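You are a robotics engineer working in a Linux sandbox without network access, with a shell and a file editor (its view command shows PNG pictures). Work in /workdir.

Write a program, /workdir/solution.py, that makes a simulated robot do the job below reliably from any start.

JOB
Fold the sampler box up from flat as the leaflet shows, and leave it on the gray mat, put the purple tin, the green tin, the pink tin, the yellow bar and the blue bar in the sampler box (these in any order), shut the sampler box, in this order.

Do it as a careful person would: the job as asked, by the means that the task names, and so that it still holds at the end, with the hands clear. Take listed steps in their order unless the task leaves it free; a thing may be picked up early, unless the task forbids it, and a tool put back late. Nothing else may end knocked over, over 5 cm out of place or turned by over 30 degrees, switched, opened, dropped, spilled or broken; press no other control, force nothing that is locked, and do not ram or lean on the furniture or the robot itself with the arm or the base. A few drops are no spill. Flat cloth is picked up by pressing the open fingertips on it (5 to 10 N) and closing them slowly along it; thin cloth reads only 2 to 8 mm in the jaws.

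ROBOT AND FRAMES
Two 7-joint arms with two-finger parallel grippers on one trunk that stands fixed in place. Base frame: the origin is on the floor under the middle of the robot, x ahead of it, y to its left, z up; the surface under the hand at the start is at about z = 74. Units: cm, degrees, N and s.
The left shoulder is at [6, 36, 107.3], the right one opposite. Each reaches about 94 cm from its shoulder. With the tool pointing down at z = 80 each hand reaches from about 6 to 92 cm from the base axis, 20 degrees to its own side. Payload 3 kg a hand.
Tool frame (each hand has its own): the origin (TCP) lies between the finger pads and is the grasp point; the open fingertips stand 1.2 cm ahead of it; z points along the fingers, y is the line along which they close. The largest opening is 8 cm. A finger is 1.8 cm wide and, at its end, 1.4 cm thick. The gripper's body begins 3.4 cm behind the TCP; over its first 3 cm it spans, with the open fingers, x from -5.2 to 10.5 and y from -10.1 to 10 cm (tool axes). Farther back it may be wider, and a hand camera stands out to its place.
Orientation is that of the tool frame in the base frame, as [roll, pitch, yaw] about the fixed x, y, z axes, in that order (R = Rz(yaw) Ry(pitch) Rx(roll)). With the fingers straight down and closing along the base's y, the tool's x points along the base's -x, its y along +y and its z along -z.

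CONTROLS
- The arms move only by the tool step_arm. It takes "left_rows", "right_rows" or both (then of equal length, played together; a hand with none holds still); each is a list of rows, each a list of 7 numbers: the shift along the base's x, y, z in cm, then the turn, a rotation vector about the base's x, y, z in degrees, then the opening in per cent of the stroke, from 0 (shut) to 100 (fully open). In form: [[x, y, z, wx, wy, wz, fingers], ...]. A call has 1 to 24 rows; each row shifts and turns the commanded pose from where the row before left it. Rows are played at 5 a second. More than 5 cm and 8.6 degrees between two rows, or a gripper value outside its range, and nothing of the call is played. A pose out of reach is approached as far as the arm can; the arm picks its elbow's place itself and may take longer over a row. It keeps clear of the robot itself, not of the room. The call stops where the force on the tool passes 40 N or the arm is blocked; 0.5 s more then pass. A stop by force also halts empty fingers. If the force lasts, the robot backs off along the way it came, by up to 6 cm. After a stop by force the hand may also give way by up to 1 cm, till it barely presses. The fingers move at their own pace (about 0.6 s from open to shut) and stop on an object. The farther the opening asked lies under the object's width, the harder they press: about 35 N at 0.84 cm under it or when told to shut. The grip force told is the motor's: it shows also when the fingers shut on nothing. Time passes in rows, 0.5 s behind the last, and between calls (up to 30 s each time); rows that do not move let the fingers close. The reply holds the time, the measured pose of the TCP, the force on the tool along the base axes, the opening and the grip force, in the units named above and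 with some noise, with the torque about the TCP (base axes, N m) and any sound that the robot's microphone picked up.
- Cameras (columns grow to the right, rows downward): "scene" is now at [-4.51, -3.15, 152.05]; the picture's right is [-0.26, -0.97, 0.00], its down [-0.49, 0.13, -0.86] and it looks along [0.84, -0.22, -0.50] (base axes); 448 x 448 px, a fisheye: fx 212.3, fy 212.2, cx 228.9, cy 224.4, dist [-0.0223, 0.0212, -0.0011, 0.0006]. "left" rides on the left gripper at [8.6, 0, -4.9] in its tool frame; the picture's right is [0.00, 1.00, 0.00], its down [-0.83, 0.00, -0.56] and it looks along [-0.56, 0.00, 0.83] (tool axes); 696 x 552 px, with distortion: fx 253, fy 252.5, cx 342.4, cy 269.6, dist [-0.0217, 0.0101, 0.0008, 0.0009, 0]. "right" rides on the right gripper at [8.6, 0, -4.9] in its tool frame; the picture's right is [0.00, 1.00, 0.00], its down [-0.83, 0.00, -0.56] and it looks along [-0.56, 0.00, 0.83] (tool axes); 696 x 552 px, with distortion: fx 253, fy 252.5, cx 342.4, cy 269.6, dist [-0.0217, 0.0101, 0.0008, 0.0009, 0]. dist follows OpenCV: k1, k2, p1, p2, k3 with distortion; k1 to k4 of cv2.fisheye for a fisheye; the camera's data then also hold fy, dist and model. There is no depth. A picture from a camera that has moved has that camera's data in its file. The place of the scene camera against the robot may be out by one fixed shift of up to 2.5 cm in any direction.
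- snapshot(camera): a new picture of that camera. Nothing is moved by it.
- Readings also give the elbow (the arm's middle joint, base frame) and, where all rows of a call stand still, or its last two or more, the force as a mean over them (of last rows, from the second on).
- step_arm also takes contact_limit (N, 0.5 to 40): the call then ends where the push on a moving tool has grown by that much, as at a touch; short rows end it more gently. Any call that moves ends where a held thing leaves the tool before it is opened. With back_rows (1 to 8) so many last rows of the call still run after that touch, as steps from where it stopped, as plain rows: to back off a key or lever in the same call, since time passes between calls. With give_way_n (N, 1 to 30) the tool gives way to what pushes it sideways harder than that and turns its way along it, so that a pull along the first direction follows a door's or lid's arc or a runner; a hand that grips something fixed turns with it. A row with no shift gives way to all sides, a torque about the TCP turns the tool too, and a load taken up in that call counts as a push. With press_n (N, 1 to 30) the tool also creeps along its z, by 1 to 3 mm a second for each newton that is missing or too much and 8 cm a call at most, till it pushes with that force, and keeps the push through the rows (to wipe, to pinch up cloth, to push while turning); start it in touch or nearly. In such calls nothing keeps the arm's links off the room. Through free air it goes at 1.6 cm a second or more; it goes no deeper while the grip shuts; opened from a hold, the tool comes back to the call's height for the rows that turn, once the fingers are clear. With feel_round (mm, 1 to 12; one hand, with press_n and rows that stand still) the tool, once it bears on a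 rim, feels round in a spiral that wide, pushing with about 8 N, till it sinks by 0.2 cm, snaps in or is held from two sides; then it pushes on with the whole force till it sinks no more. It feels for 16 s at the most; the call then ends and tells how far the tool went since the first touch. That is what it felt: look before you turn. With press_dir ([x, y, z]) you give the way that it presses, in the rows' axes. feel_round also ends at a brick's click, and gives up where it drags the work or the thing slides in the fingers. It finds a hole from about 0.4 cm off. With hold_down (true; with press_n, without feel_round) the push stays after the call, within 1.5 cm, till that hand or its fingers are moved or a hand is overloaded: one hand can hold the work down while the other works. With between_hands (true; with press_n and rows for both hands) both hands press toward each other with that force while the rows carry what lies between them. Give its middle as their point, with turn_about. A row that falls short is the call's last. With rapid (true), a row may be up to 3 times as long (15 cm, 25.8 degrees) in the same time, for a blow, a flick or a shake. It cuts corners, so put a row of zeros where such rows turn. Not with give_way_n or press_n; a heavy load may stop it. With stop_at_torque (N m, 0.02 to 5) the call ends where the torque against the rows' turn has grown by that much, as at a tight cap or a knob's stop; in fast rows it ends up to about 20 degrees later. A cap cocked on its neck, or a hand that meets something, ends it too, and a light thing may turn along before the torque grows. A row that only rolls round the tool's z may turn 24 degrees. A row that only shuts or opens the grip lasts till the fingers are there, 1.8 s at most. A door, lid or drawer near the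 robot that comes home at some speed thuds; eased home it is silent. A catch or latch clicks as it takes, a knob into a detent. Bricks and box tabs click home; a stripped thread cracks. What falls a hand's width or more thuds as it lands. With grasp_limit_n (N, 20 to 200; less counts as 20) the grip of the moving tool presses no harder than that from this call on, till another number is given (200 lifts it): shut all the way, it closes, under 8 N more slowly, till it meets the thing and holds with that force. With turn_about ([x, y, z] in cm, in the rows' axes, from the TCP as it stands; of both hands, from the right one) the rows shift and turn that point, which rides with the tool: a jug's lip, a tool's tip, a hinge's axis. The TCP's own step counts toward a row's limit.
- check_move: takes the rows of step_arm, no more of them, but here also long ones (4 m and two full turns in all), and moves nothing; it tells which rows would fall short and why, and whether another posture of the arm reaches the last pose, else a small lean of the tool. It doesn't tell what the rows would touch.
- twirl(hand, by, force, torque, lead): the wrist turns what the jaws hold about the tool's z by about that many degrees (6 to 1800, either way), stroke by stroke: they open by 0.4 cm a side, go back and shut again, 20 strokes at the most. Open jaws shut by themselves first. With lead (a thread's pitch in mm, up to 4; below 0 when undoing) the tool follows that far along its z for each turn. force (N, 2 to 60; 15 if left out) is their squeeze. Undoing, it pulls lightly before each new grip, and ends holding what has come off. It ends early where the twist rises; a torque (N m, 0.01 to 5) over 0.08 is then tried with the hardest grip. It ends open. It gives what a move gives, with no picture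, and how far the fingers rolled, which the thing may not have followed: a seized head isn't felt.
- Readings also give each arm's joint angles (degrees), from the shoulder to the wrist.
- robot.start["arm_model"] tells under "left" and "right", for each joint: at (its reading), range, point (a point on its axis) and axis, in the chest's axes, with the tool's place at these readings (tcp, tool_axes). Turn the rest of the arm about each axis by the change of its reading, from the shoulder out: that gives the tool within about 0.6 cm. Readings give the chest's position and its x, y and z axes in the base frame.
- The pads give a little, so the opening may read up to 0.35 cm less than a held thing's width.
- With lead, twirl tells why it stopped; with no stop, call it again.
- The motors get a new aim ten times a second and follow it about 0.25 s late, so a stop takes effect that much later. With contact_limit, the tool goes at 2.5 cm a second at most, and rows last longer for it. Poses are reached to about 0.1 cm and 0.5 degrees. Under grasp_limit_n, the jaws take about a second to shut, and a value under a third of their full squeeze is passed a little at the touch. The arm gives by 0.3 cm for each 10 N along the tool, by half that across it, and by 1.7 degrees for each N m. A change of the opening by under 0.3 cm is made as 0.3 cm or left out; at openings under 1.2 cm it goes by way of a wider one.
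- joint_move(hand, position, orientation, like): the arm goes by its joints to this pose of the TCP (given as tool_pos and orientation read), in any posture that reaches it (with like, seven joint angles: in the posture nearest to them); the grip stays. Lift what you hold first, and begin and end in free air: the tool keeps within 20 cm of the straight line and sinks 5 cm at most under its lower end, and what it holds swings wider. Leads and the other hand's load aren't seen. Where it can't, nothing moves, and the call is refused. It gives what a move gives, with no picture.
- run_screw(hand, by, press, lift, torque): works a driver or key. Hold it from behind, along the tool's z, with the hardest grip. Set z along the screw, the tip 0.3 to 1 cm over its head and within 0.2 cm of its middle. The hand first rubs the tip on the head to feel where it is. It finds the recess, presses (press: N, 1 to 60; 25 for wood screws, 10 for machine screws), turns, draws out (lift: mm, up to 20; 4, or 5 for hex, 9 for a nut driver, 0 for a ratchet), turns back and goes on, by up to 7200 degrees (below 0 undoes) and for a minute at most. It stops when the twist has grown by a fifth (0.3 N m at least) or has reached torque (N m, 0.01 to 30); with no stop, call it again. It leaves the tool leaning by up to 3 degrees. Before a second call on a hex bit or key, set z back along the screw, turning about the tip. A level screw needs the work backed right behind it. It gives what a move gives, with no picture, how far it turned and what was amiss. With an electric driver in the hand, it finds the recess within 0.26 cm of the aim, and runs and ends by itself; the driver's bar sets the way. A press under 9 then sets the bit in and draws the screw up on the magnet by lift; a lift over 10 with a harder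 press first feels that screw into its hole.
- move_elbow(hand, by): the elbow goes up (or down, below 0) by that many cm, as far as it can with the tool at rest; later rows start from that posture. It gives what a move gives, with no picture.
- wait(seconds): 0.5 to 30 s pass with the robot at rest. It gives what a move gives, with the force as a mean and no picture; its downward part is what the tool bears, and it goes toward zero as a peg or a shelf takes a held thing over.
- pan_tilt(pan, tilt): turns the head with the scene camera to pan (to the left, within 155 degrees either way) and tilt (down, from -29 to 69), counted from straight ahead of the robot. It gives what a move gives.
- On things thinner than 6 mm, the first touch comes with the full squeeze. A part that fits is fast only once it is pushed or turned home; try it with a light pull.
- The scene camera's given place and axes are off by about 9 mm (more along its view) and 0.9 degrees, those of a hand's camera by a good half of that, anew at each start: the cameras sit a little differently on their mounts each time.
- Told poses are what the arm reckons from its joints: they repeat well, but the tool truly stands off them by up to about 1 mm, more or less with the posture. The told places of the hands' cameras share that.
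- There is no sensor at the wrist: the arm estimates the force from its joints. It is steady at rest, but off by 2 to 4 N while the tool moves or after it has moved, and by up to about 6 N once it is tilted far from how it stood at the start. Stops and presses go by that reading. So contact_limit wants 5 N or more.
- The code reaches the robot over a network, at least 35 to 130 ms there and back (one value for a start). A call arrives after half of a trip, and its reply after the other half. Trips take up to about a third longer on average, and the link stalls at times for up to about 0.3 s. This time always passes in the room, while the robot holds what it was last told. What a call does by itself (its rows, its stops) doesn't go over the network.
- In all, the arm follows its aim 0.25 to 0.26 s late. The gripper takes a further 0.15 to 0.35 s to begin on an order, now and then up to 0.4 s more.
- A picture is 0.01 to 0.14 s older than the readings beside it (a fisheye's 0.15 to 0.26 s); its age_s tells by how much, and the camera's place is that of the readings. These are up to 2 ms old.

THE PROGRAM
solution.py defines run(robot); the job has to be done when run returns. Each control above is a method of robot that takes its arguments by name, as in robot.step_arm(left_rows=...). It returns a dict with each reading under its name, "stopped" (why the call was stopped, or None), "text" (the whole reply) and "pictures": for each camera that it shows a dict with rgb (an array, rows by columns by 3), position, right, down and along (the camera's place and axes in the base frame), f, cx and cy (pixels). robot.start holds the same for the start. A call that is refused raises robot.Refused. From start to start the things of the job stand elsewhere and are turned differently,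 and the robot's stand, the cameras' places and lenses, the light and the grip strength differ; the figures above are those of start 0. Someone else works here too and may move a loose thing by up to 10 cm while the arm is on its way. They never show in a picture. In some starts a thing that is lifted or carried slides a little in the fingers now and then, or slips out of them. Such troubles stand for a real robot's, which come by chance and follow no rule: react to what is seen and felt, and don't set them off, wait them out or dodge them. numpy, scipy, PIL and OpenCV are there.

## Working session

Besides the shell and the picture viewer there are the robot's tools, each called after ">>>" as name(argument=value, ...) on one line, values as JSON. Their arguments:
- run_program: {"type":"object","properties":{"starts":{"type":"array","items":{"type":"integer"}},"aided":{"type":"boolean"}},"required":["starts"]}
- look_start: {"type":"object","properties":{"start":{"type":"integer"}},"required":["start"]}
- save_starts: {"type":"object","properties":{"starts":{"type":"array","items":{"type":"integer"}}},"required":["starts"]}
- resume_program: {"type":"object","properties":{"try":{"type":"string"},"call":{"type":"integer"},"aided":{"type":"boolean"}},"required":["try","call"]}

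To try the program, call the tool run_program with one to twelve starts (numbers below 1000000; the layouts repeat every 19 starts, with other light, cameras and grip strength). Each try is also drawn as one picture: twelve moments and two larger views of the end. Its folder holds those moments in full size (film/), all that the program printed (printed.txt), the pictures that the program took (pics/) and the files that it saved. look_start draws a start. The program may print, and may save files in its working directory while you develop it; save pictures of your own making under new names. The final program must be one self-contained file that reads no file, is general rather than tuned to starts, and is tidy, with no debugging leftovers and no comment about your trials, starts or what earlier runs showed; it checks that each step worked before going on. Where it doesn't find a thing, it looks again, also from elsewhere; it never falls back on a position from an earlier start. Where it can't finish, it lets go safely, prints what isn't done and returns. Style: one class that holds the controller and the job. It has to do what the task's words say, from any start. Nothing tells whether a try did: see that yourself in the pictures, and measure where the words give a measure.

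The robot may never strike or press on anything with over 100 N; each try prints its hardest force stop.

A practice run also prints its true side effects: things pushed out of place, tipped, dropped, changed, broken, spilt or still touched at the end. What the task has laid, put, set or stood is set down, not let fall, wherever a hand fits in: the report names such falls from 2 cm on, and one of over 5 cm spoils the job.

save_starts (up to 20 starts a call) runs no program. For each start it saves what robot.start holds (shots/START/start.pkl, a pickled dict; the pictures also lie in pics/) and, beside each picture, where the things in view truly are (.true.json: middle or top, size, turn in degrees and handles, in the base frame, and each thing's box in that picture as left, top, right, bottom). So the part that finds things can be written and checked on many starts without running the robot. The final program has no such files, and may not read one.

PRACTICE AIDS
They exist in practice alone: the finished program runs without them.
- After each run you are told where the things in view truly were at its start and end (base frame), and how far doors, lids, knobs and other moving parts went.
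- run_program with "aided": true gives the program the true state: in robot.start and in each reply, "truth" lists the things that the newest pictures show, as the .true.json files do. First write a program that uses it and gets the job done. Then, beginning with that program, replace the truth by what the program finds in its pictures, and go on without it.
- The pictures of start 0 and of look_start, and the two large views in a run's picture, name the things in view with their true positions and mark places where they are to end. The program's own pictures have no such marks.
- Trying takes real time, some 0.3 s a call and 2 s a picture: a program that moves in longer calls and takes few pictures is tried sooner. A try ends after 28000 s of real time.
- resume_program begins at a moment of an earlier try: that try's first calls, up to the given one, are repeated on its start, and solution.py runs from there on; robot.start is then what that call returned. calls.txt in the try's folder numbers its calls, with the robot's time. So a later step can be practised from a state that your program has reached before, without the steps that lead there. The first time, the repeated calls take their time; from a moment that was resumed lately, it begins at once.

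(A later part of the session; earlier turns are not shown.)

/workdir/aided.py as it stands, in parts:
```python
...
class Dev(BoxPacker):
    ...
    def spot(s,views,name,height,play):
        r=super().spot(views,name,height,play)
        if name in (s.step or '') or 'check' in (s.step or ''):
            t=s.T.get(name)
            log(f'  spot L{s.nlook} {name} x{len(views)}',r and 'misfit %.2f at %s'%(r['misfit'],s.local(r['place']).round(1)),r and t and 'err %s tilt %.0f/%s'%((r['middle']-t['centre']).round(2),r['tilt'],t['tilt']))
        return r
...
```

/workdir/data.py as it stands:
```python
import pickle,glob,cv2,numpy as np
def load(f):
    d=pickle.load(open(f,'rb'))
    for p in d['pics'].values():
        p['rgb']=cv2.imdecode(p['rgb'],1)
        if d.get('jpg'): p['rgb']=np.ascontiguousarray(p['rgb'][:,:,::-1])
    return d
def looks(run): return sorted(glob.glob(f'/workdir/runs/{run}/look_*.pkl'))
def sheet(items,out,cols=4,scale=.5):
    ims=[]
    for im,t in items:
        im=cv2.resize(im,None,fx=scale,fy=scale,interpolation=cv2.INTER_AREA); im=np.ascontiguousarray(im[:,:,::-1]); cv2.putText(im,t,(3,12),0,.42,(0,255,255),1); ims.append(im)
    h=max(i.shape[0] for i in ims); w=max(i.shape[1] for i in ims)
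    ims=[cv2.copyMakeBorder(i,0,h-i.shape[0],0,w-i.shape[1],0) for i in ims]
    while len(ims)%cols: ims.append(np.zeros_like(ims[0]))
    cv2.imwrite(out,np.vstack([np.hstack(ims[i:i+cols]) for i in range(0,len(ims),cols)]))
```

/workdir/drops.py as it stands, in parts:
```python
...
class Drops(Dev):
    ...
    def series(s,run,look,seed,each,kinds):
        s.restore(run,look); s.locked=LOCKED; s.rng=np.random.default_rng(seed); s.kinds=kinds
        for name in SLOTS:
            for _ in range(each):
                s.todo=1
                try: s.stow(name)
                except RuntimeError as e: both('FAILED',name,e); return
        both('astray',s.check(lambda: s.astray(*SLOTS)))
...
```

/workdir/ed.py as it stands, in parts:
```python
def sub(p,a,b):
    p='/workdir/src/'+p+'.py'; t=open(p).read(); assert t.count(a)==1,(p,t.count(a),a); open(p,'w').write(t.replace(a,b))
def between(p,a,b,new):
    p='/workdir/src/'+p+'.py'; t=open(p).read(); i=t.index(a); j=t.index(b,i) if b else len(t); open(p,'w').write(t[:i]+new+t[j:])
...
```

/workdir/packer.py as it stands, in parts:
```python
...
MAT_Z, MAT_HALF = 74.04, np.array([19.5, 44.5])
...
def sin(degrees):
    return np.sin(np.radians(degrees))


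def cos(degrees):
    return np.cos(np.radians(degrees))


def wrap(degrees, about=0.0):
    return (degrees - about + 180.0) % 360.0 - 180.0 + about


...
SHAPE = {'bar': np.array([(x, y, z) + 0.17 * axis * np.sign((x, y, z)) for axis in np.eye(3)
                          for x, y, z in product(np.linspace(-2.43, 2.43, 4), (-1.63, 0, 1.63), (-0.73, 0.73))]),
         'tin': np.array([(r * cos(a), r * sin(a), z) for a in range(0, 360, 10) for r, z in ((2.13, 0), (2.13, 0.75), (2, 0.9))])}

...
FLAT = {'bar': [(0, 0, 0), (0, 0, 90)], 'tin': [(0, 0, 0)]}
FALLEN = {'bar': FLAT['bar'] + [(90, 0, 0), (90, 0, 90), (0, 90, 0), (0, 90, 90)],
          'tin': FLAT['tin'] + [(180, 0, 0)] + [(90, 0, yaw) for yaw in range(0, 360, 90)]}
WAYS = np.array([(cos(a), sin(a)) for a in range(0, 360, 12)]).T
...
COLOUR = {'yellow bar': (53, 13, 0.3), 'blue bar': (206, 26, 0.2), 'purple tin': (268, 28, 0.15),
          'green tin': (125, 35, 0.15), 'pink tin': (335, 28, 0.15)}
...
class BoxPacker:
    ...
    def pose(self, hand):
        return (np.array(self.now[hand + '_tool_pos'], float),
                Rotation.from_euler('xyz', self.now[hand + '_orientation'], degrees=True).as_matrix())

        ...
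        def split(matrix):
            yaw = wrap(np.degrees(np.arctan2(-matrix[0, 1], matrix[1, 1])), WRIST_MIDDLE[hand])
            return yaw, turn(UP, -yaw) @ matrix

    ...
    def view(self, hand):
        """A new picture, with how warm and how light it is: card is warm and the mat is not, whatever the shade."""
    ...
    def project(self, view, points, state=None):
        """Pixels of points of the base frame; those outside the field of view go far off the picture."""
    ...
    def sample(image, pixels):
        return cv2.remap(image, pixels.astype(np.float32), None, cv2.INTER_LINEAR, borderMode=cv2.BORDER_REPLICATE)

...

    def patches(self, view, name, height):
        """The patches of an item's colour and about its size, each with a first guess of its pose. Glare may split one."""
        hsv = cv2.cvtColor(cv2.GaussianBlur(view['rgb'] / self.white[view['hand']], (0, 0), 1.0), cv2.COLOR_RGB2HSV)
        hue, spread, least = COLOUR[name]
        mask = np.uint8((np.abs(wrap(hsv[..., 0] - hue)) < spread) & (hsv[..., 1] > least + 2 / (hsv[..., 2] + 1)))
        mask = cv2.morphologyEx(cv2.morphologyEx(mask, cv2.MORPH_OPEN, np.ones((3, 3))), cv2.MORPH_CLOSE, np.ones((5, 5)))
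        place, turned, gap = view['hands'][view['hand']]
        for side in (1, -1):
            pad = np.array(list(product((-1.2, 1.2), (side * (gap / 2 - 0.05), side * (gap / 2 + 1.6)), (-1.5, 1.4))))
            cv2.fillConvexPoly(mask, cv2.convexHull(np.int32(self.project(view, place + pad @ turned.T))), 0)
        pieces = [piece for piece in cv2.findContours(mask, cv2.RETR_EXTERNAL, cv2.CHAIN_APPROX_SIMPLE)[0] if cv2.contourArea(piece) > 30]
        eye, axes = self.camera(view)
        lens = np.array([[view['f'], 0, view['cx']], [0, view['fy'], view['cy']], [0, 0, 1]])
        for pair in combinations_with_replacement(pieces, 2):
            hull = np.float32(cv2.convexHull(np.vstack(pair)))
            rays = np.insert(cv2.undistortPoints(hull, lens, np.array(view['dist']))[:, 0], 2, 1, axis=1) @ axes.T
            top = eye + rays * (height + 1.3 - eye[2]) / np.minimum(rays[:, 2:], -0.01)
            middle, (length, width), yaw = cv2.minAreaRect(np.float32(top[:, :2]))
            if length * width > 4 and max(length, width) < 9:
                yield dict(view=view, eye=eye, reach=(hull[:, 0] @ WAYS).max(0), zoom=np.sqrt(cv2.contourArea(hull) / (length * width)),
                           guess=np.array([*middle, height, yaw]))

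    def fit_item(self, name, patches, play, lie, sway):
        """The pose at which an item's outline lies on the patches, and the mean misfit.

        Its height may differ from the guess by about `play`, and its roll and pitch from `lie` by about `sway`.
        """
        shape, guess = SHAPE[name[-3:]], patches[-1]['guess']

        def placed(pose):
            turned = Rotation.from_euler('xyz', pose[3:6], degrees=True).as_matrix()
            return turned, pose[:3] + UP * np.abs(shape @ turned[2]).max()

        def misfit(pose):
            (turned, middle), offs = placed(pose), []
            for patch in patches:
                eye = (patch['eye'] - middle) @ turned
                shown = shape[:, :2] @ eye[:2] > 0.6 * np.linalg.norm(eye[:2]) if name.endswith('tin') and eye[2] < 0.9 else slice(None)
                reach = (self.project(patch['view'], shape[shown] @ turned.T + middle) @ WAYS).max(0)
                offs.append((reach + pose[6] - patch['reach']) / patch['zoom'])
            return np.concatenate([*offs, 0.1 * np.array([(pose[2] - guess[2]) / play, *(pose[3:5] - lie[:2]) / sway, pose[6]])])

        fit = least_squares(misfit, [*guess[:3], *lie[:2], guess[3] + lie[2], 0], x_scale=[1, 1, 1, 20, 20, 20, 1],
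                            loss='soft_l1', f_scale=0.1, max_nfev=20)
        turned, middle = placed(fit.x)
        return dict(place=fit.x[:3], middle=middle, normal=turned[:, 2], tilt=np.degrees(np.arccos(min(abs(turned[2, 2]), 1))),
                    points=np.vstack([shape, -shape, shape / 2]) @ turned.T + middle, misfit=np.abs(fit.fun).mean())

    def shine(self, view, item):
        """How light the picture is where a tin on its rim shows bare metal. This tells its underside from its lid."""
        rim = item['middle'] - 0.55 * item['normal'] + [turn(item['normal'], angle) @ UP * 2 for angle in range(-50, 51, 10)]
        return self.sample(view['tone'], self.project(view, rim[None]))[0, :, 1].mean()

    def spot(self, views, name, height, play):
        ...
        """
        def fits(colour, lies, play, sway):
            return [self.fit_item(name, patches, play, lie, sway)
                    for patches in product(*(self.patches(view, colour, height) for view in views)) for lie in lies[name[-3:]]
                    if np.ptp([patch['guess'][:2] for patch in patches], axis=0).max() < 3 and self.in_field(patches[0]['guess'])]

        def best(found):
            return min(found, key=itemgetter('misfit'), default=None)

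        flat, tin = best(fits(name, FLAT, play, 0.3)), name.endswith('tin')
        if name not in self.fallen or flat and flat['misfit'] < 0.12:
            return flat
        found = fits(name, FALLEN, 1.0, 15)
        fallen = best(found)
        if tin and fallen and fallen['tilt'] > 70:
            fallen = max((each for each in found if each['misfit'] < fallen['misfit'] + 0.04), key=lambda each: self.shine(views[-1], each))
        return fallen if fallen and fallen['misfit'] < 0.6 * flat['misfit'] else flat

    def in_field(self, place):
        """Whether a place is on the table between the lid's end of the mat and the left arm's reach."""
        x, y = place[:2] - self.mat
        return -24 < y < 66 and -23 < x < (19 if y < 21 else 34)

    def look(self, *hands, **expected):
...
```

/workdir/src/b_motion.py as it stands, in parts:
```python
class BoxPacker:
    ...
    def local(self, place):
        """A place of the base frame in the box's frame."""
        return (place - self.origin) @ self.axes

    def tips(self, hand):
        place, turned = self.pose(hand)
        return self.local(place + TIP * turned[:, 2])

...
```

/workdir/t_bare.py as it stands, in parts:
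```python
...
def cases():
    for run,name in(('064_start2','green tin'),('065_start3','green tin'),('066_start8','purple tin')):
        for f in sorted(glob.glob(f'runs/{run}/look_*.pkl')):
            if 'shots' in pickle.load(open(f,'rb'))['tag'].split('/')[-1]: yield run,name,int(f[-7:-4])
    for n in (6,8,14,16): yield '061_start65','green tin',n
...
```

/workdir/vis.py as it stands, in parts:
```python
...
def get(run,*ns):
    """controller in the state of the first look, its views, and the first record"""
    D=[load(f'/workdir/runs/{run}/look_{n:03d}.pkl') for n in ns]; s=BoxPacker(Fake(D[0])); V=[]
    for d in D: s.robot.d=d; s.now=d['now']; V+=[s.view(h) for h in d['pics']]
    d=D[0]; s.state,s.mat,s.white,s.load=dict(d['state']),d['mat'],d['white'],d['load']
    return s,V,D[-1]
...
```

```bash
cd /workdir && cat build.py aided.py sol_full.py t_bare.py drops.py ed.py tr.sh; cat solution.py
```

```text
"""Joins the parts in src/ into one module."""
import sys
parts=['a_head','model','b_motion','c_vision','d_steps','e_items','f_job']
import os
text=''.join(open(f'/workdir/src/{p}.py').read() for p in parts if os.path.exists(f'/workdir/src/{p}.py'))
open(sys.argv[1] if len(sys.argv)>1 else '/workdir/packer.py','w').write(text.rstrip()+'\n')
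"""Dev subclass: logging against the truth (never used for control), data recording."""
import pickle, inspect, numpy as np, builtins
from packer import *
import packer
from dev import clear
TN={'back wall':'back','left back ear':'far back ear','left side':'far side','lid':'lid','left lid wing':'far wing','right back ear':'near back ear','front wall':'front','wall top':'top','left front ear':'far front ear','inner wall':'inner','right lid wing':'near wing','right side':'near side','right front ear':'near front ear','lid flap':'flap'}
AB={'back':'BW','far back ear':'fBE','far side':'fS','lid':'LID','far wing':'fW','near back ear':'nBE','front':'FW','top':'WT','far front ear':'fFE','inner':'IW','near wing':'nW','near side':'nS','near front ear':'nFE','flap':'FL'}
def true_box(T,seen):
    b=T['sampler box']; c=np.array(b['centre'][:2]); yaw=wrap(b['yaw'],180); num=0; den=1/.29**2
    for n,Y in(('back wall',7.56),('front wall',-7.56),('lid',12.81),('lid flap',27.06),('wall top',-12.81),('inner wall',-13.38)):
        t=T.get('sampler box '+n)
        if t and 'sampler box '+n in seen and 'pivot' in t and abs(t['pivot'][2]-74.2)<.15 and abs(np.hypot(*(t['pivot'][:2]-c))-abs(Y))<.25:
            d=(np.array(t['pivot'][:2])-c)*np.sign(Y); a=wrap(np.degrees(np.arctan2(d[1],d[0]))-90-yaw); w=1/np.degrees(.04/abs(Y))**2
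            if abs(a)<1: num+=w*a; den+=w
    return c,yaw+num/den
def log(*a):
    with open('trace.txt','a') as f: builtins.print(*a,file=f)
def both(*a): builtins.print(*a); log('>>',*a)
packer.print=both
class Spy:
    """Passes calls on and shows the replies to the logger."""
    def __init__(s,robot,owner): s.r=robot; s.o=owner; s.start=robot.start; s.Refused=robot.Refused; s.n=0
    def __getattr__(s,k):
        def call(**a):
            r=getattr(s.r,k)(**a); s.n+=1; s.o.upd(r); return r
        return call
class Dev(BoxPacker):
    def __init__(s,robot):
        s.T={}; s.seen=[]; s.nlook=0; s.last={}; s.q6=99; s.ag=[]
        super().__init__(Spy(robot,s)); s.upd(robot.start)
    def upd(s,r):
        if r.get('truth'): s.seen=[t['name'] for t in r['truth']]
        for t in r.get('truth',[]):
            o=s.T.get(t['name'])
            if o and 'centre' in t and (t['name']=='sampler box' or ' tin' in t['name'] or ' bar' in t['name']):
                d=np.subtract(t['centre'],o['centre'])
                if np.linalg.norm(d)>1.5 and t['name']!=(s.load or {}).get('name') and 'slide_box' not in [f.function for f in inspect.stack(0)]: log('  MOVED',t['name'],d.round(1),'tilt',t.get('tilt'),'t=%.0f'%s.now['clock'])
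            s.T[t['name']]=t
    def angles(s): return {TN[n[12:]]:t['now'] for n,t in s.T.items() if n[12:] in TN}
    def play(s,rows,options):
        S={h:list(s.pose(h))+[s.now[h+'_finger_gap']] for h in HANDS}; m=99
        for i in range(len(next(iter(rows.values())))):
            for h in HANDS:
                if h+'_rows' in rows:
                    r=rows[h+'_rows'][i]; S[h]=[S[h][0]+r[:3],turn(r[3:6])@S[h][1],r[6]*.08]
            if i%2 and np.linalg.norm(S['left'][0]-S['right'][0])<26: m=min(m,clear(*S['left'],*S['right']))
        if m<1.0: log('  !! hand clearance %.1f'%m)
        super().play(rows,options)
        s.q6=min(s.q6,*(abs(s.now[h+'_joint angles'][5]) for h in HANDS))
        if s.now['stopped']: log('  STOP t=%.0f #%d'%(s.now['clock'],s.robot.n),s.now['stopped'][:150]); s.note('  at stop')
        for l in s.now['text'].split('\n'):
            if 'hear' in l: log('  SOUND t=%.0f'%s.now['clock'],l)
            elif 'short' in l or 'reach' in l or 'robot' in l: log('  NOTE',l[:260])
    def note(s,tag=''):
        f=lambda h:h[0].upper()+' '+' '.join(f'{v:.1f}' for v in s.tips(h))+' F '+' '.join(f'{v:.0f}' for v in s.axes.T@np.array(s.now[h+'_contact_force']))+' g%.1f'%s.now[h+'_finger_gap']
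        o=''
        if 'sampler box' in s.T:
            b=s.T['sampler box']; d=s.local(np.array(b['centre'])); A=s.angles()
            a=' '.join(f'{AB[n]}={v:.0f}' for n,v in A.items() if abs(v-s.last.get(n,0))>.9); s.last.update({n:v for n,v in A.items() if abs(v-s.last.get(n,0))>.9})
            o=f"box {d[0]:.1f} {d[1]:.1f} y{wrap(b['yaw']-s.state['yaw']):.0f}{' t%d'%b['tilt'] if b['tilt'] else ''} {a}"
        log(f"{tag} t={s.now['clock']:.0f} #{s.robot.n} q6={s.q6:.0f}|",' | '.join(f(h) for h in HANDS),'|',o); s.q6=99
    def view(s,hand):
        v=super().view(hand); s.nlook+=1
        tag='/'.join(f.function for f in inspect.stack(0)[1:6][::-1] if f.function[0]!='<' and f.function not in('attempt','work','do_job','run','look'))
        pic={k:x for k,x in v.items() if k not in('tone','hands','hand')}; pic['rgb']=cv2.imencode('.jpg',pic['rgb'][:,:,::-1],[1,97])[1]
        pickle.dump(dict(tag=f'{s.step}/{tag}',pics={hand:pic},now={k:x for k,x in s.now.items() if k not in('pictures','truth')},T=dict(s.T),seen=list(s.seen),state=dict(s.state),mat=s.mat,white=s.white,load=s.load,n=s.robot.n,jpg=True),open(f"look_{s.nlook:03d}.pkl",'wb'))
        return v
    def agrees(s,views,state):
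        c=np.concatenate([e['clear'][e['before_mat']] for e in (s.match(v,state,.25) for v in views)]); s.ag.append('%d:%.2f'%(len(c),c.mean() if len(c) else 1))
        return super().agrees(views,state)
    def err(s,tag):
        o=''
        if 'sampler box' in s.T:
            c,yaw=true_box(s.T,s.seen); A=s.angles()
            o='err %.2f %.2f %.1f '%(s.state['x']-c[0],s.state['y']-c[1],s.state['yaw']-yaw)+' '.join(f'{AB[n]} {A[n]:.0f}:{s.state[n]:.0f}' for n in A if abs(A[n]-s.state[n])>7)
        log(f'  {tag} L{s.nlook}',' '.join(s.ag),'at %.1f %.1f %.1f'%tuple(s.state[k] for k in POSE),o); s.ag=[]
    def look(s,*a,**k):
        try: super().look(*a,**k)
        finally: s.err('look')
    def review(s,options=({},)):
        try: super().review(options)
        finally: s.err('review '+' '.join(f'{AB[n]}={s.state[n]:.0f}' for n in options[0]))
    def calibrate(s):
        r=super().calibrate(); s.err('calibrate %s mat %s'%(r,s.mat)); return r
    def spot(s,views,name,height,play):
        r=super().spot(views,name,height,play)
        if name in (s.step or '') or 'check' in (s.step or ''):
            t=s.T.get(name)
            log(f'  spot L{s.nlook} {name} x{len(views)}',r and 'misfit %.2f at %s'%(r['misfit'],s.local(r['place']).round(1)),r and t and 'err %s tilt %.0f/%s'%((r['middle']-t['centre']).round(2),r['tilt'],t['tilt']))
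        return r
    def attempt(s,step,action,done,*a):
        log('==',step,'t=%.0f #%d'%(s.now['clock'],s.robot.n)); n=[0]
        def act():
            n[0]+=1
            if n[0]>1: both('again:',step,'t=%.0f #%d'%(s.now['clock'],s.robot.n))
            if n[0]>s.tries and 'pack' not in step: raise SystemExit
            action()
        super().attempt(step,act,done,*a); s.note('done')
    def lift_elbows(s):
        a=[s.now[h+'_elbow'] for h in HANDS]; n=s.robot.n; super().lift_elbows()
        if s.robot.n>n: log('  elbows',np.round(a),'->',np.round([s.now[h+'_elbow'] for h in HANDS]).ravel(),s.now['stopped'],s.now['text'][:150].replace('\n',' '))
    def swing(s,h,stop,like):
        t=s.now['clock']; super().swing(h,stop,like); log('  swing %.1f s'%(s.now['clock']-t),np.round(s.now[h+'_joint angles']),np.round(s.pose(h)[0]-stop['place'],2))
    def take(s,name,item,others,*g): log('  take',np.round(g,1),'tilt %.0f'%item['tilt']); super().take(name,item,others,*g); log('  holds',{k:np.round(v,1) for k,v in s.load.items() if k in('width','below','aside')},s.now['left_finger_gap'])
    def stroke(s,a,f,b,**o): log('  stroke',np.round(a,1),round(f),np.round(b,1),'drag' if o else 'tip'); super().stroke(a,f,b,**o)
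    tries=9
    def restore(s,run,n):
        d=pickle.load(open(f'/workdir/runs/{run}/look_{n:03d}.pkl','rb')); s.state,s.mat,s.white=dict(d['state']),d['mat'],d['white']; s.T={**d['T'],**s.T}
import sys
sys.path.insert(0,'/workdir')
from aided import *
def run(robot):
    s=Dev(robot); s.tries=3
    try: s.do_job()
    except SystemExit: print('aborted')
from crops import *
import glob
def cases():
    for run,name in(('064_start2','green tin'),('065_start3','green tin'),('066_start8','purple tin')):
        for f in sorted(glob.glob(f'runs/{run}/look_*.pkl')):
            if 'shots' in pickle.load(open(f,'rb'))['tag'].split('/')[-1]: yield run,name,int(f[-7:-4])
    for n in (6,8,14,16): yield '061_start65','green tin',n
if __name__=='__main__':
    ims=[]
    for k,(run,name,n) in enumerate(cases()):
        if k%4 not in(0,2) or run=='061_start65': continue
        s,V,d=get(run,n); ims.append((crop2(s,V[0],name,d['T'][name]['centre']),f"{run[4:]} {n} t{d['T'][name]['tilt']}"))
    sheet(ims,'/workdir/pics/c.png',6,.7)
"""Practice only: drops items on purpose to exercise the recovery."""
from aided import *
LOCKED='front', 'top', 'inner', 'near side', 'far side', 'near front ear', 'far front ear'
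class Drops(Dev):
    todo=0
    def put_in(s,name,look):
        if not s.todo: return super().put_in(name,look)
        s.todo-=1; g=s.rng; kind=g.choice(s.kinds)
        x,y={'box':(g.uniform(-3,3),g.uniform(-5,0)),'wall':(g.uniform(-4,4),g.uniform(-11,-6)),'board':(g.uniform(-6,6),g.uniform(-34,-22))}[kind]
        facing=g.uniform(-60,20); tilt=g.uniform(-20,35)*(g.random()<.7); v=turn(UP,g.uniform(45,135))[:,0]*g.uniform(0,2.2)
        def at(p,**m):
            stop=s.at(p,facing,**m); stop['turned']=stop['turned']@turn([0,1,0],tilt); return stop
        p=np.array([x,y,8.0])
        s.go('left',[at(p-2*v)])
        s.go('left',[at(p-2*v,gap=s.load['width']+1.2),at(p+v,rows=3)]); s.wait(1); s.robot.snapshot(camera='left')
        t=s.T[name]; log('  DROPPED',kind,p.round(1),'tilt %.0f'%tilt,'->',s.local(np.array(t['centre'])).round(1),'tilt',t['tilt'])
        raise RuntimeError('dropped')
    def series(s,run,look,seed,each,kinds):
        s.restore(run,look); s.locked=LOCKED; s.rng=np.random.default_rng(seed); s.kinds=kinds
        for name in SLOTS:
            for _ in range(each):
                s.todo=1
                try: s.stow(name)
                except RuntimeError as e: both('FAILED',name,e); return
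        both('astray',s.check(lambda: s.astray(*SLOTS)))
    def stow(s,name):
        super().stow(name); s.packed.discard(name)
class Flip(Dev):
    """Turns a tin onto its lid and photographs it on several grounds."""
    def true_item(s,name):
        c=np.array(s.T[name]['centre']); sh=SHAPE['tin']
        return dict(place=c-.9*UP,middle=c,normal=UP,tilt=0,points=np.vstack([sh,-sh])+c,misfit=0)
    def others(s,name): return s.local(np.vstack([s.true_item(n)['points'] for n in SLOTS if n!=name]))
    def shots(s,name):
        x,y,_=s.local(np.array(s.T[name]['centre']))
        for p,f in(((x+1,y+9.5,22),-90),((x,y+5,9.5),0),((x,y,8),0),((x,y,8),-90)):
            s.go('left',[s.at(p,f,gap=8)]); s.lift_elbows(); s.view('left')
    def go_on(s,name,seed):
        g=np.random.default_rng(seed); s.step='flip '+name; s.fallen.add(name)
        for k in range(5):
            t=s.T[name]; log('  lies',s.local(np.array(t['centre'])).round(1),t['tilt'])
            if t['tilt']>170: break
            item,others=s.sight(name)
            if item['tilt']>60: s.tip_over({**item,'normal':-item['normal']})
            else:
                def lean(p,a,**m):
                    stop=s.at(np.add(p,(0,0,-1.2)),-90,**m); stop['turned']=stop['turned']@turn([0,1,0],a); return stop
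                s.take(name,item,others,*s.grip(name,item,others))
                s.go('left',[s.at((0,-6,8),-90)]); s.set_down([s.at((0,-6,.4+s.load['below']),-90,step=.5)])
                s.go('left',[lean((0,-6,6),42,gap=7),lean((0,-6,1.45),42,step=.5),dict(gap=0,rows=7),lean((0,-6,5),42),lean((0,-6,5),-32),lean((0,-6,2.85),-32,step=.3),dict(gap=6,rows=6),dict(by=UP*9,step=1)])
                s.lost=s.pose('left')[0][:2]
            s.go('left',[s.at((0,-8,20),-90)]); s.robot.snapshot(camera='left')
        else: return
        s.step='shots '+name
        home=s.local(np.array(s.home))
        for spot in (None,(*home[:2],1.0),(12,-20,0),(0,-3,.3)):
            if spot:
                it,ot=s.true_item(name),s.others(name); s.take(name,it,ot,0,4.2,6.6)
                s.go('left',[s.at((*spot[:2],8),0)]); s.set_down([s.at((*spot[:2],spot[2]+s.load['below']+.1),0,step=.5)]); s.robot.snapshot(camera='left')
            s.shots(name)
def sub(p,a,b):
    p='/workdir/src/'+p+'.py'; t=open(p).read(); assert t.count(a)==1,(p,t.count(a),a); open(p,'w').write(t.replace(a,b))
def between(p,a,b,new):
    p='/workdir/src/'+p+'.py'; t=open(p).read(); i=t.index(a); j=t.index(b,i) if b else len(t); open(p,'w').write(t[:i]+new+t[j:])
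A,M,B,V,D,I,J='a_head','model','b_motion','c_vision','d_steps','e_items','f_job'
#!/bin/bash
# short digest of a run's trace
for r in "$@"; do echo "-- $r"; grep -v "^down\|^taken\|^77\|  swing\|click\|^floor\|^one\|^end\|^pinch\|^==\|^done\|  spot\|  grip\|^two\|^up \|^on \|^pads\|^shut \|^seat\|^creased\|^astride\|^in \|^29\|^back\|MOVED sampler box \[.*tilt 1" runs/$r/trace.txt | awk '/^  look|^  calib/{bad=0; for(i=1;i<=NF;i++){ if($i~/^[0-9]+:[01]\./){split($i,a,":"); if(a[2]<0.72)bad=1} if($i=="err"&&($(i+1)^2>.12||$(i+2)^2>.12||$(i+3)^2>1))bad=1 } if(!bad)next} /^  review/{for(i=2;i<=NF&&$i~/=/;i++)s=s" "$i; next} {print substr($0,1,175)} END{print s}'; done
import sys
sys.path.insert(0,'/workdir')
from drops import *
def run(robot):
    s=Flip(robot); p=s.pose('right')[0]
    for run,name,n,home in(('063_start2','green tin',24,[66.8,34.9,75.9]),('063_start3','green tin',23,[60.9,31.2,75.9]),('063_start8','purple tin',23,[58.8,23.8,75.9])):
        if np.linalg.norm(pickle.load(open(f'/workdir/runs/{run}/look_{n:03d}.pkl','rb'))['now']['right_tool_pos']-p)<1: break
    s.restore(run,n); s.home=home; s.lost=s.pose('left')[0][:2]
    s.go('left',[s.at((0,-8,20),-90,gap=8)]); s.robot.snapshot(camera='left')
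    s.go_on(name,0)
```

```bash
cd /workdir && cat crops.py vis.py && python3 - <<'E'
from t_bare import *
for run,name,n in cases():
    s,V,d=get(run,n); t=d['T'][name]
    v=V[0]
    c=np.array(t['centre'])
    px=s.project(v,(c+[0,0,.9])[None])[0]
    ring=s.project(v,c+np.array([(3.2*cos(a),3.2*sin(a),-.9) for a in range(0,360,20)]))
    inn=s.project(v,c+np.array([(r*cos(a),r*sin(a),.9) for a in range(0,360,20) for r in (.5,1,1.5)]))
    rgb=v['rgb']/s.white['left']
    I=s.sample(np.float32(rgb),inn[None])[0]; R=s.sample(np.float32(rgb),ring[None])[0]
    print(run[4:],n,t['tilt'],s.local(c).round(1),'in',np.median(I,0).round(),I.sum(1).std().round(),'ring',np.median(R,0).round())
E
```

```text
"""Enlarged crops round an item's true place, with its colour mask."""
from vis import *
def crop2(s,v,name,c,r=4.5):
    hsv = cv2.cvtColor(cv2.GaussianBlur(v['rgb'] / s.white[v['hand']], (0, 0), 1.0), cv2.COLOR_RGB2HSV)
    hue, spread, least = COLOUR[name]
    mask = np.uint8((np.abs(wrap(hsv[..., 0] - hue)) < spread) & (hsv[..., 1] > least+2/(hsv[...,2]+1)))
    P=s.project(v,np.array(c)+r*np.vstack([np.eye(3)[:2],-np.eye(3)[:2]])); c=P.mean(0); z=150/np.abs(P-c).max()
    M=np.array([[z,0,150-z*c[0]],[0,z,150-z*c[1]]]); im=cv2.warpAffine(v['rgb'],M,(300,300),flags=cv2.INTER_CUBIC); m=cv2.warpAffine(mask,M,(300,300),flags=cv2.INTER_NEAREST)
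    cv2.drawContours(im,cv2.findContours(m,cv2.RETR_LIST,1)[0],-1,(255,0,0),1)
    return im
if __name__=='__main__':
    run,name=sys.argv[1:3]; ims=[]
    for n in map(int,sys.argv[3:]):
        s,V,d=get(run,n); ims.append((crop2(s,V[0],name,d['T'][name]['centre']),f"{n} {d['tag'].split('/')[-1]} t{d['T'][name]['tilt']}"))
    sheet(ims,'/workdir/pics/c.png',min(len(ims),4),1)
"""Offline harness for the vision part (per-view pickles of Dev runs)."""
import sys,time; sys.path.insert(0,'/workdir')
from data import *
import packer
from packer import *
from aided import TN,AB,true_box
class Fake:
    def __init__(s,d): s.d=d; s.start=d['now']
    def snapshot(s,camera): return dict(pictures={camera:s.d['pics'][camera]})
def get(run,*ns):
    """controller in the state of the first look, its views, and the first record"""
    D=[load(f'/workdir/runs/{run}/look_{n:03d}.pkl') for n in ns]; s=BoxPacker(Fake(D[0])); V=[]
    for d in D: s.robot.d=d; s.now=d['now']; V+=[s.view(h) for h in d['pics']]
    d=D[0]; s.state,s.mat,s.white,s.load=dict(d['state']),d['mat'],d['white'],d['load']
    return s,V,D[-1]
def truth(d):
    c,yaw=true_box(d['T'],d['seen'])
    return dict(x=c[0],y=c[1],yaw=yaw,**{TN[n[12:]]:t['now'] for n,t in d['T'].items() if n[12:] in TN})
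def draw(s,v,state,reach=.3,z=1):
    e=s.match(v,state,reach); im=cv2.resize(v['rgb'],None,fx=z,fy=z,interpolation=cv2.INTER_CUBIC)
    for p,m,c in zip(e['pixel'],e['before_mat'],e['clear']):
        cv2.circle(im,tuple(np.int32((p+.5)*z*8-4)),10,((0,255,0) if m else (0,200,255)) if c>.5 else (255,0,0),-1,cv2.LINE_AA,3)
    return im
def crop(s,v,name,c,yaw=0):
    hsv = cv2.cvtColor(cv2.GaussianBlur(v['rgb'] / s.white[v['hand']], (0, 0), 1.0), cv2.COLOR_RGB2HSV)
    hue, spread, least = COLOUR[name]
    mask = np.uint8((np.abs(wrap(hsv[..., 0] - hue)) < spread) & (hsv[..., 1] > least+2/(hsv[...,2]+1)))
    P=s.project(v,SHAPE[name[-3:]]@turn(UP,yaw+90).T+c-np.array([0,0,.9])); c=P.mean(0); r=np.abs(P-c).max()*1.5; z=130/r
    M=np.array([[z,0,130-z*c[0]],[0,z,130-z*c[1]]]); im=cv2.warpAffine(v['rgb'],M,(260,260),flags=cv2.INTER_CUBIC); m=cv2.warpAffine(mask,M,(260,260),flags=cv2.INTER_NEAREST)
    cv2.drawContours(im,cv2.findContours(m,cv2.RETR_LIST,1)[0],-1,(255,0,0),1)
    for p in (P-c)*z+130: cv2.circle(im,tuple(np.int32(p)),1,(0,255,0),-1)
    return im
if __name__=='__main__':
    run=sys.argv[1]; ims=[]
    for n in map(int,sys.argv[2:]):
        s,V,d=get(run,n); ims.append((draw(s,V[0],s.state) if s.mat is not None else V[0]['rgb'],f"{n} {d['tag']}"))
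    sheet(ims,'/workdir/pics/t.png',min(len(ims),3 if len(ims)>4 else 2),.7)
start2 1 180 [ 1.3 -8.9  1.2] in [199. 201. 210.] 11.0 ring [120. 103.  79.]
start2 2 180 [ 1.3 -8.9  1.2] in [247. 239. 240.] 11.0 ring [113.  98.  80.]
start2 3 180 [ 1.3 -8.9  1.2] in [272. 249. 241.] 7.0 ring [145. 125.  99.]
start2 4 180 [ 1.3 -8.9  1.2] in [249. 239. 240.] 4.0 ring [132. 114.  90.]
start2 5 180 [  1.8 -36.6   1.9] in [194. 196. 205.] 50.0 ring [156. 153. 143.]
start2 6 180 [  1.8 -36.6   1.9] in [199. 202. 209.] 53.0 ring [135. 132. 121.]
start2 7 180 [  1.8 -36.6   1.9] in [225. 228. 236.] 24.0 ring [165. 161. 150.]
start2 8 180 [  1.8 -36.6   1.9] in [230. 222. 223.] 5.0 ring [142. 140. 129.]
start2 9 180 [ 11.9 -20.    0.9] in [177. 179. 187.] 30.0 ring [104. 105. 103.]
start2 10 180 [ 11.9 -20.    0.9] in [265. 249. 241.] 3.0 ring [107. 108. 108.]
start2 11 180 [ 11.9 -20.    0.9] in [244. 235. 237.] 4.0 ring [103. 104. 104.]
start2 12 180 [ 11.9 -20.    0.9] in [260. 249. 240.] 3.0 ring [120. 119. 119.]
start2 13 180 [ 0.1 -3.1  1.2] in [221. 223. 230.] 12.0 ring [133. 113.  88.]
start2 14 180 [ 0.1 -3.1  1.2] in [240. 233. 235.] 11.0 ring [111.  97.  78.]
start2 15 180 [ 0.1 -3.1  1.2] in [249. 244. 241.] 12.0 ring [137. 118.  91.]
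start2 16 180 [ 0.1 -3.1  1.2] in [272. 249. 241.] 2.0 ring [146. 126.  99.]
start3 4 180 [-4.2  1.6  1.2] in [253. 254. 256.] 3.0 ring [153. 133. 105.]
start3 5 180 [-4.2  1.6  1.2] in [253. 254. 256.] 5.0 ring [131. 113.  90.]
start3 6 180 [-4.2  1.6  1.2] in [248. 252. 255.] 16.0 ring [128. 110.  87.]
start3 7 180 [-4.2  1.6  1.2] in [204. 212. 223.] 23.0 ring [130. 110.  85.]
start3 8 180 [ -9.4 -43.9   1.9] in [206. 211. 222.] 54.0 ring [159. 157. 145.]
start3 9 180 [ -9.4 -43.9   1.9] in [183. 185. 190.] 53.0 ring [142. 140. 128.]
start3 10 180 [ -9.4 -43.9   1.9] in [191. 194. 199.] 48.0 ring [155. 153. 140.]
start3 11 180 [ -9.4 -43.9   1.9] in [244. 248. 254.] 13.0 ring [142. 140. 131.]
start3 12 180 [ 11.8 -20.1   0.9] in [179. 183. 192.] 10.0 ring [96. 97. 95.]
start3 13 180 [ 11.8 -20.1   0.9] in [253. 254. 256.] 3.0 ring [106. 106. 106.]
start3 14 180 [ 11.8 -20.1   0.9] in [252. 254. 256.] 3.0 ring [131. 132. 130.]
start3 15 180 [ 11.8 -20.1   0.9] in [251. 252. 250.] 9.0 ring [108. 108. 108.]
start8 4 180 [-0.1 -8.8  1.2] in [218. 224. 236.] 13.0 ring [123. 103.  81.]
start8 5 180 [-0.1 -8.8  1.2] in [259. 251. 254.] 8.0 ring [114.  98.  79.]
start8 6 180 [-0.1 -8.8  1.2] in [260. 251. 254.] 3.0 ring [142. 119.  93.]
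start8 7 180 [-0.1 -8.8  1.2] in [259. 251. 254.] 1.0 ring [126. 107.  85.]
start65 6 180 [ 3.2 -3.6  1.2] in [192. 196. 203.] 23.0 ring [86. 74. 58.]
start65 8 180 [ 3.2 -3.6  1.2] in [192. 195. 200.] 12.0 ring [83. 71. 56.]
start65 14 180 [ 3.3 -3.6  1.2] in [168. 171. 179.] 23.0 ring [77. 65. 51.]
start65 16 180 [ 3.3 -3.6  1.2] in [196. 200. 206.] 14.0 ring [87. 74. 59.]
```

```bash
cd /workdir && cp -r src src_066 && python3 - <<'E'
from ed import *
sub(M,"""for r, z in ((2.13, 0), (2.13, 0.75), (2, 0.9))])}""","""for r, z in ((2.13, 0), (2.13, 0.75), (2, 0.9))]),
         'underside': np.array([(2 * cos(a), 2 * sin(a), 0.9) for a in range(0, 360, 10)])}""")
sub(M,"""'tin': FLAT['tin'] + [(180, 0, 0)] + [(90""","""'tin': FLAT['tin'] + [(90""")
between(V,"    def patches(self","        place, turned, gap = view['hands'][view['hand']]",'''    def colours(self, view):
        return cv2.cvtColor(cv2.GaussianBlur(view['rgb'] / self.white[view['hand']], (0, 0), 1.0), cv2.COLOR_RGB2HSV)

    def patches(self, view, name, height):
        """The patches of an item's colour and about its size, each with a first guess of its pose. Glare may split one."""
        hsv = cv2.cvtColor(cv2.GaussianBlur(view['rgb'] / self.white[view['hand']], (0, 0), 1.0), cv2.COLOR_RGB2HSV)
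        if name in COLOUR:
            hue, spread, least = COLOUR[name]
            mask = np.uint8((np.abs(wrap(hsv[..., 0] - hue)) < spread) & (hsv[..., 1] > least + 2 / (hsv[..., 2] + 1)))
        else:
            blue = view['rgb'][..., 2]
            mask = np.uint8((blue > K * cv2.medianBlur(blue, 201)) & (hsv[..., 1] < 0.14))
        mask = cv2.morphologyEx(cv2.morphologyEx(mask, cv2.MORPH_OPEN, np.ones((3, 3))), cv2.MORPH_CLOSE, np.ones((5, 5)))
''')
between(V,"    def colours(","    def patches(","")
sub(V,"shape, guess = SHAPE[name[-3:]], patches","shape, guess = SHAPE[name.split()[-1]], patches")
E
python3 build.py && cat > t_bare2.py <<'E'
from t_bare import *
import packer
C=list(cases())
for K in (1.12,1.2,1.3):
    packer.K=K; out=[]
    for run,name,n in C:
        s,V,d=get(run,n); t=d['T'][name]; c=np.array(t['centre'])
        F=[s.fit_item('underside',[p],.1,(0,0,0),.3) for p in s.patches(V[0],'underside',c[2]-.9) if s.in_field(p['guess'])]
        good=[f for f in F if np.linalg.norm(f['middle']-c)<1.5]; bad=[f['misfit'] for f in F if np.linalg.norm(f['middle']-c)>2.5]
        g=min(good,key=lambda f:f['misfit'],default=None)
        out.append(f"{run[9:]}/{n}:"+('%.2f,%.1f'%(g['misfit'],np.linalg.norm((g['middle']-c)[:2])) if g else '--')+('|%.2f'%min(bad) if bad else ''))
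    print(K,' '.join(out))
E
python3 t_bare2.py
```

```text
1.12 2/1:0.02,0.0|0.50 2/2:0.02,0.1|0.34 2/3:0.03,0.1 2/4:0.02,0.1|0.42 2/5:0.01,0.1|0.66 2/6:0.73,0.3|0.30 2/7:0.04,0.1|0.26 2/8:--|0.29 2/9:0.01,0.1|0.33 2/10:0.03,0.1|0.37 2/11:0.03,0.1|0.47 2/12:--|0.37 2/13:0.02,0.0|0.59 2/14:0.02,0.1|0.29 2/15:0.02,0.1|0.45 2/16:0.02,0.1|0.42 3/4:0.01,0.2|0.71 3/5:0.03,0.2 3/6:0.02,0.2|0.32 3/7:0.02,0.2|0.36 3/8:0.01,0.1|0.83 3/9:--|0.45 3/10:-- 3/11:0.02,0.1|0.24 3/12:0.01,0.1 3/13:0.03,0.1|0.44 3/14:0.03,0.1|0.21 3/15:--|0.26 8/4:0.01,0.1|0.17 8/5:0.04,0.2 8/6:0.03,0.2|0.67 8/7:0.04,0.1|0.24 65/6:0.02,0.1|0.25 65/8:0.02,0.1 65/14:0.02,0.1|0.19 65/16:0.02,0.1
1.2 2/1:0.01,0.0 2/2:0.02,0.1|0.66 2/3:0.03,0.1|0.35 2/4:0.02,0.1|0.52 2/5:0.02,0.1|0.18 2/6:0.02,0.1|0.40 2/7:0.03,0.1|0.26 2/8:0.01,0.0|0.28 2/9:0.01,0.1|0.22 2/10:0.03,0.1|0.43 2/11:0.04,0.1|0.75 2/12:0.02,0.1|0.43 2/13:0.01,0.0 2/14:0.02,0.1|0.61 2/15:0.03,0.1 2/16:0.02,0.1|0.66 3/4:0.01,0.2|0.37 3/5:0.03,0.2 3/6:0.02,0.2 3/7:0.02,0.2|0.64 3/8:0.01,0.1|0.92 3/9:--|0.45 3/10:--|0.48 3/11:0.02,0.1|0.18 3/12:0.01,0.1|0.52 3/13:0.03,0.1|0.28 3/14:0.03,0.1|0.45 3/15:0.02,0.1|0.44 8/4:0.01,0.1|0.26 8/5:0.02,0.2 8/6:0.03,0.2|0.45 8/7:0.03,0.1|0.44 65/6:0.02,0.1|0.73 65/8:0.01,0.1 65/14:0.02,0.1|0.25 65/16:0.02,0.1
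1.3 2/1:0.01,0.0 2/2:0.02,0.1|0.61 2/3:0.03,0.1|0.30 2/4:0.02,0.1 2/5:0.09,0.1 2/6:0.03,0.1|0.61 2/7:0.03,0.1|0.35 2/8:0.01,0.0|0.29 2/9:0.01,0.1|0.48 2/10:0.03,0.1|0.41 2/11:0.03,0.1|0.13 2/12:0.01,0.1|0.45 2/13:0.01,0.0|0.26 2/14:0.02,0.1 2/15:0.03,0.1|0.65 2/16:0.02,0.1 3/4:0.01,0.2 3/5:0.03,0.2|0.31 3/6:0.03,0.2|0.22 3/7:0.02,0.2|0.58 3/8:0.02,0.1|0.35 3/9:0.03,0.1|0.34 3/10:0.03,0.1|0.20 3/11:0.01,0.1|0.22 3/12:0.01,0.1|0.57 3/13:0.03,0.1|0.22 3/14:0.03,0.1|0.29 3/15:0.02,0.1|0.39 8/4:0.01,0.1|0.16 8/5:0.02,0.2|0.61 8/6:0.02,0.2|0.25 8/7:0.02,0.1 65/6:0.02,0.1 65/8:0.02,0.1 65/14:0.02,0.1 65/16:0.01,0.1
```

```bash
cd /workdir && python3 - <<'E'
from ed import *
between(V,"    def patches(self","        mask = cv2.morphologyEx(",'''    def patches(self, view, name, height):
        """The patches of an item's colour and about its size, each with a first guess of its pose. Glare may split one.

        A tin's underside has no colour; it is lighter than what lies around it.
        """
        hsv = cv2.cvtColor(cv2.GaussianBlur(view['rgb'] / self.white[view['hand']], (0, 0), 1.0), cv2.COLOR_RGB2HSV)
        if name == 'underside':
            blue = view['rgb'][..., 2].copy()
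            mask = np.uint8((blue > 1.3 * cv2.medianBlur(blue, 201)) & (hsv[..., 1] < 0.14))
        else:
            hue, spread, least = COLOUR[name]
            mask = np.uint8((np.abs(wrap(hsv[..., 0] - hue)) < spread) & (hsv[..., 1] > least + 2 / (hsv[..., 2] + 1)))
''')
between(V,"        def fits(colour","    def in_field",'''        def fits(colour, lies, play, sway):
            return [self.fit_item(colour, patches, play, lie, sway)
                    for patches in product(*(self.patches(view, colour, height) for view in views)) for lie in lies[kind]
                    if np.ptp([patch['guess'][:2] for patch in patches], axis=0).max() < 3 and self.in_field(patches[0]['guess'])]

        def best(found):
            return min(found, key=itemgetter('misfit'), default=None)

        kind = name.split()[-1]
        flat = best(fits(name, FLAT, play, 0.3))
        if name not in self.fallen or flat and flat['misfit'] < 0.12:
            return flat
        upturned = kind == 'tin' and best(fits('underside', FLAT, play, 0.3))
        if upturned and upturned['misfit'] < 0.1:
            return upturned
        found = fits(name, FALLEN, 1.0, 15)
        fallen = best(found)
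        if kind == 'tin' and fallen and fallen['tilt'] > 70:
            fallen = max((each for each in found if each['misfit'] < fallen['misfit'] + 0.04), key=lambda each: self.shine(views[-1], each))
        return fallen if fallen and fallen['misfit'] < 0.6 * flat['misfit'] else flat

''')
E
python3 build.py && cat > t_bare3.py <<'E'
from t_bare import *
C=list(cases()); t0=time.time()
for run,name,n in C:
    s,V,d=get(run,n); t=d['T'][name]; c=np.array(t['centre']); s.fallen={name}; t0=time.time()
    f=s.spot(V,name,MAT_Z+.6,.1); o='%.1fs '%(time.time()-t0)+('%.2f %s t%.0f'%(f['misfit'],(f['middle']-c).round(1),f['tilt']) if f else '--')
    if (run,name,n-1) in C and s.local(s.pose('left')[0])[2]<10 and get(run,n-1)[0].tips('left')[2]<10 and abs(get(run,n-1)[0].tips('left')[2]-9.5)<.3:
        s,V,d=get(run,n-1,n); s.fallen={name}; f=s.spot(V,name,MAT_Z+.6,1.); o+='   two: '+('%.2f %s t%.0f'%(f['misfit'],(f['middle']-c).round(1),f['tilt']) if f else '--')
    print(run[4:],n,o)
E
python3 t_bare3.py; cat > solution.py <<'E'
import sys
sys.path.insert(0,'/workdir')
from drops import *
def run(robot): Drops(robot).series('059_start65',83,1,2,['box','wall','wall','wall'])
E
cat runs/061_start65/solution.py 2>/dev/null | tail -3; ls runs/061_start65 | head
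```

```text
start2 1 0.0s 0.01 [ 0.  -0.   0.3] t0
start2 2 0.0s 0.02 [-0.3 -0.1  0.3] t0
start2 3 0.1s 0.03 [-0.3  0.   0.3] t0   two: 0.03 [ 0.   0.  -0.2] t0
start2 4 0.0s 0.02 [0.  0.3 0.3] t0
start2 5 0.0s 0.09 [ 0.1  0.1 -0.4] t0
start2 6 0.1s 0.03 [ 0.2  0.2 -0.4] t0
start2 7 0.0s 0.02 [ 0.2  0.  -0.4] t0   two: 0.03 [-0.   0.1  0. ] t0
start2 8 0.1s 0.01 [-0.1 -0.2 -0.4] t0
start2 9 0.1s 0.01 [-0.   0.   0.6] t0
start2 10 0.0s 0.04 [-0.4 -0.1  0.6] t0
start2 11 0.1s 0.04 [-0.4  0.1  0.6] t0   two: 0.03 [ 0.   0.  -0.1] t0
start2 12 0.1s 0.02 [-0.   0.4  0.6] t0
start2 13 0.1s 0.01 [-0.  -0.   0.3] t0
start2 14 0.0s 0.02 [-0.3 -0.1  0.3] t0
start2 15 0.0s 0.03 [-0.3  0.   0.3] t0   two: 0.02 [-0.  -0.  -0.2] t0
start2 16 0.0s 0.02 [-0.   0.3  0.3] t0
start3 4 0.0s 0.01 [-0.2  0.1  0.3] t0
start3 5 0.1s 0.03 [-0.4 -0.1  0.3] t0
start3 6 0.1s 0.03 [-0.4  0.   0.3] t0   two: 0.03 [-0.2  0.  -0. ] t0
start3 7 0.0s 0.02 [-0.1  0.4  0.3] t0
start3 8 0.1s 0.02 [-0.  -0.  -0.4] t0
start3 9 0.1s 0.02 [ 0.1  0.1 -0.4] t0
start3 10 0.1s 0.03 [ 0.2 -0.  -0.4] t0   two: 0.03 [-0.1 -0.  -0.1] t0
start3 11 0.1s 0.01 [-0.1 -0.3 -0.4] t0
start3 12 0.1s 0.02 [-0.1 -0.   0.6] t0
start3 13 0.1s 0.04 [-0.5 -0.3  0.6] t0
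start3 14 0.1s 0.04 [-0.5 -0.   0.6] t0   two: 0.03 [-0.1 -0.  -0.1] t0
start3 15 0.1s 0.03 [-0.1  0.4  0.6] t0
start8 4 0.0s 0.01 [-0.1 -0.1  0.3] t0
start8 5 0.1s 0.02 [-0.3 -0.2  0.3] t0
start8 6 0.1s 0.03 [-0.4 -0.   0.3] t0   two: 0.02 [-0.1 -0.1 -0. ] t0
start8 7 0.0s 0.02 [-0.1  0.2  0.3] t0
start65 6 0.0s 0.02 [-0.1 -0.   0.3] t0
start65 8 0.0s 0.02 [-0.1 -0.1  0.3] t0
start65 14 0.0s 0.02 [-0.1 -0.1  0.3] t0
start65 16 0.0s 0.02 [-0.1 -0.1  0.3] t0
sys.path.insert(0,'/workdir')
from drops import *
def run(robot): Drops(robot).series('059_start65',83,1,3,['box','box','wall','board'])
calls.txt
film
film.png
look_001.pkl
look_002.pkl
look_003.pkl
look_004.pkl
look_005.pkl
look_006.pkl
look_007.pkl
```

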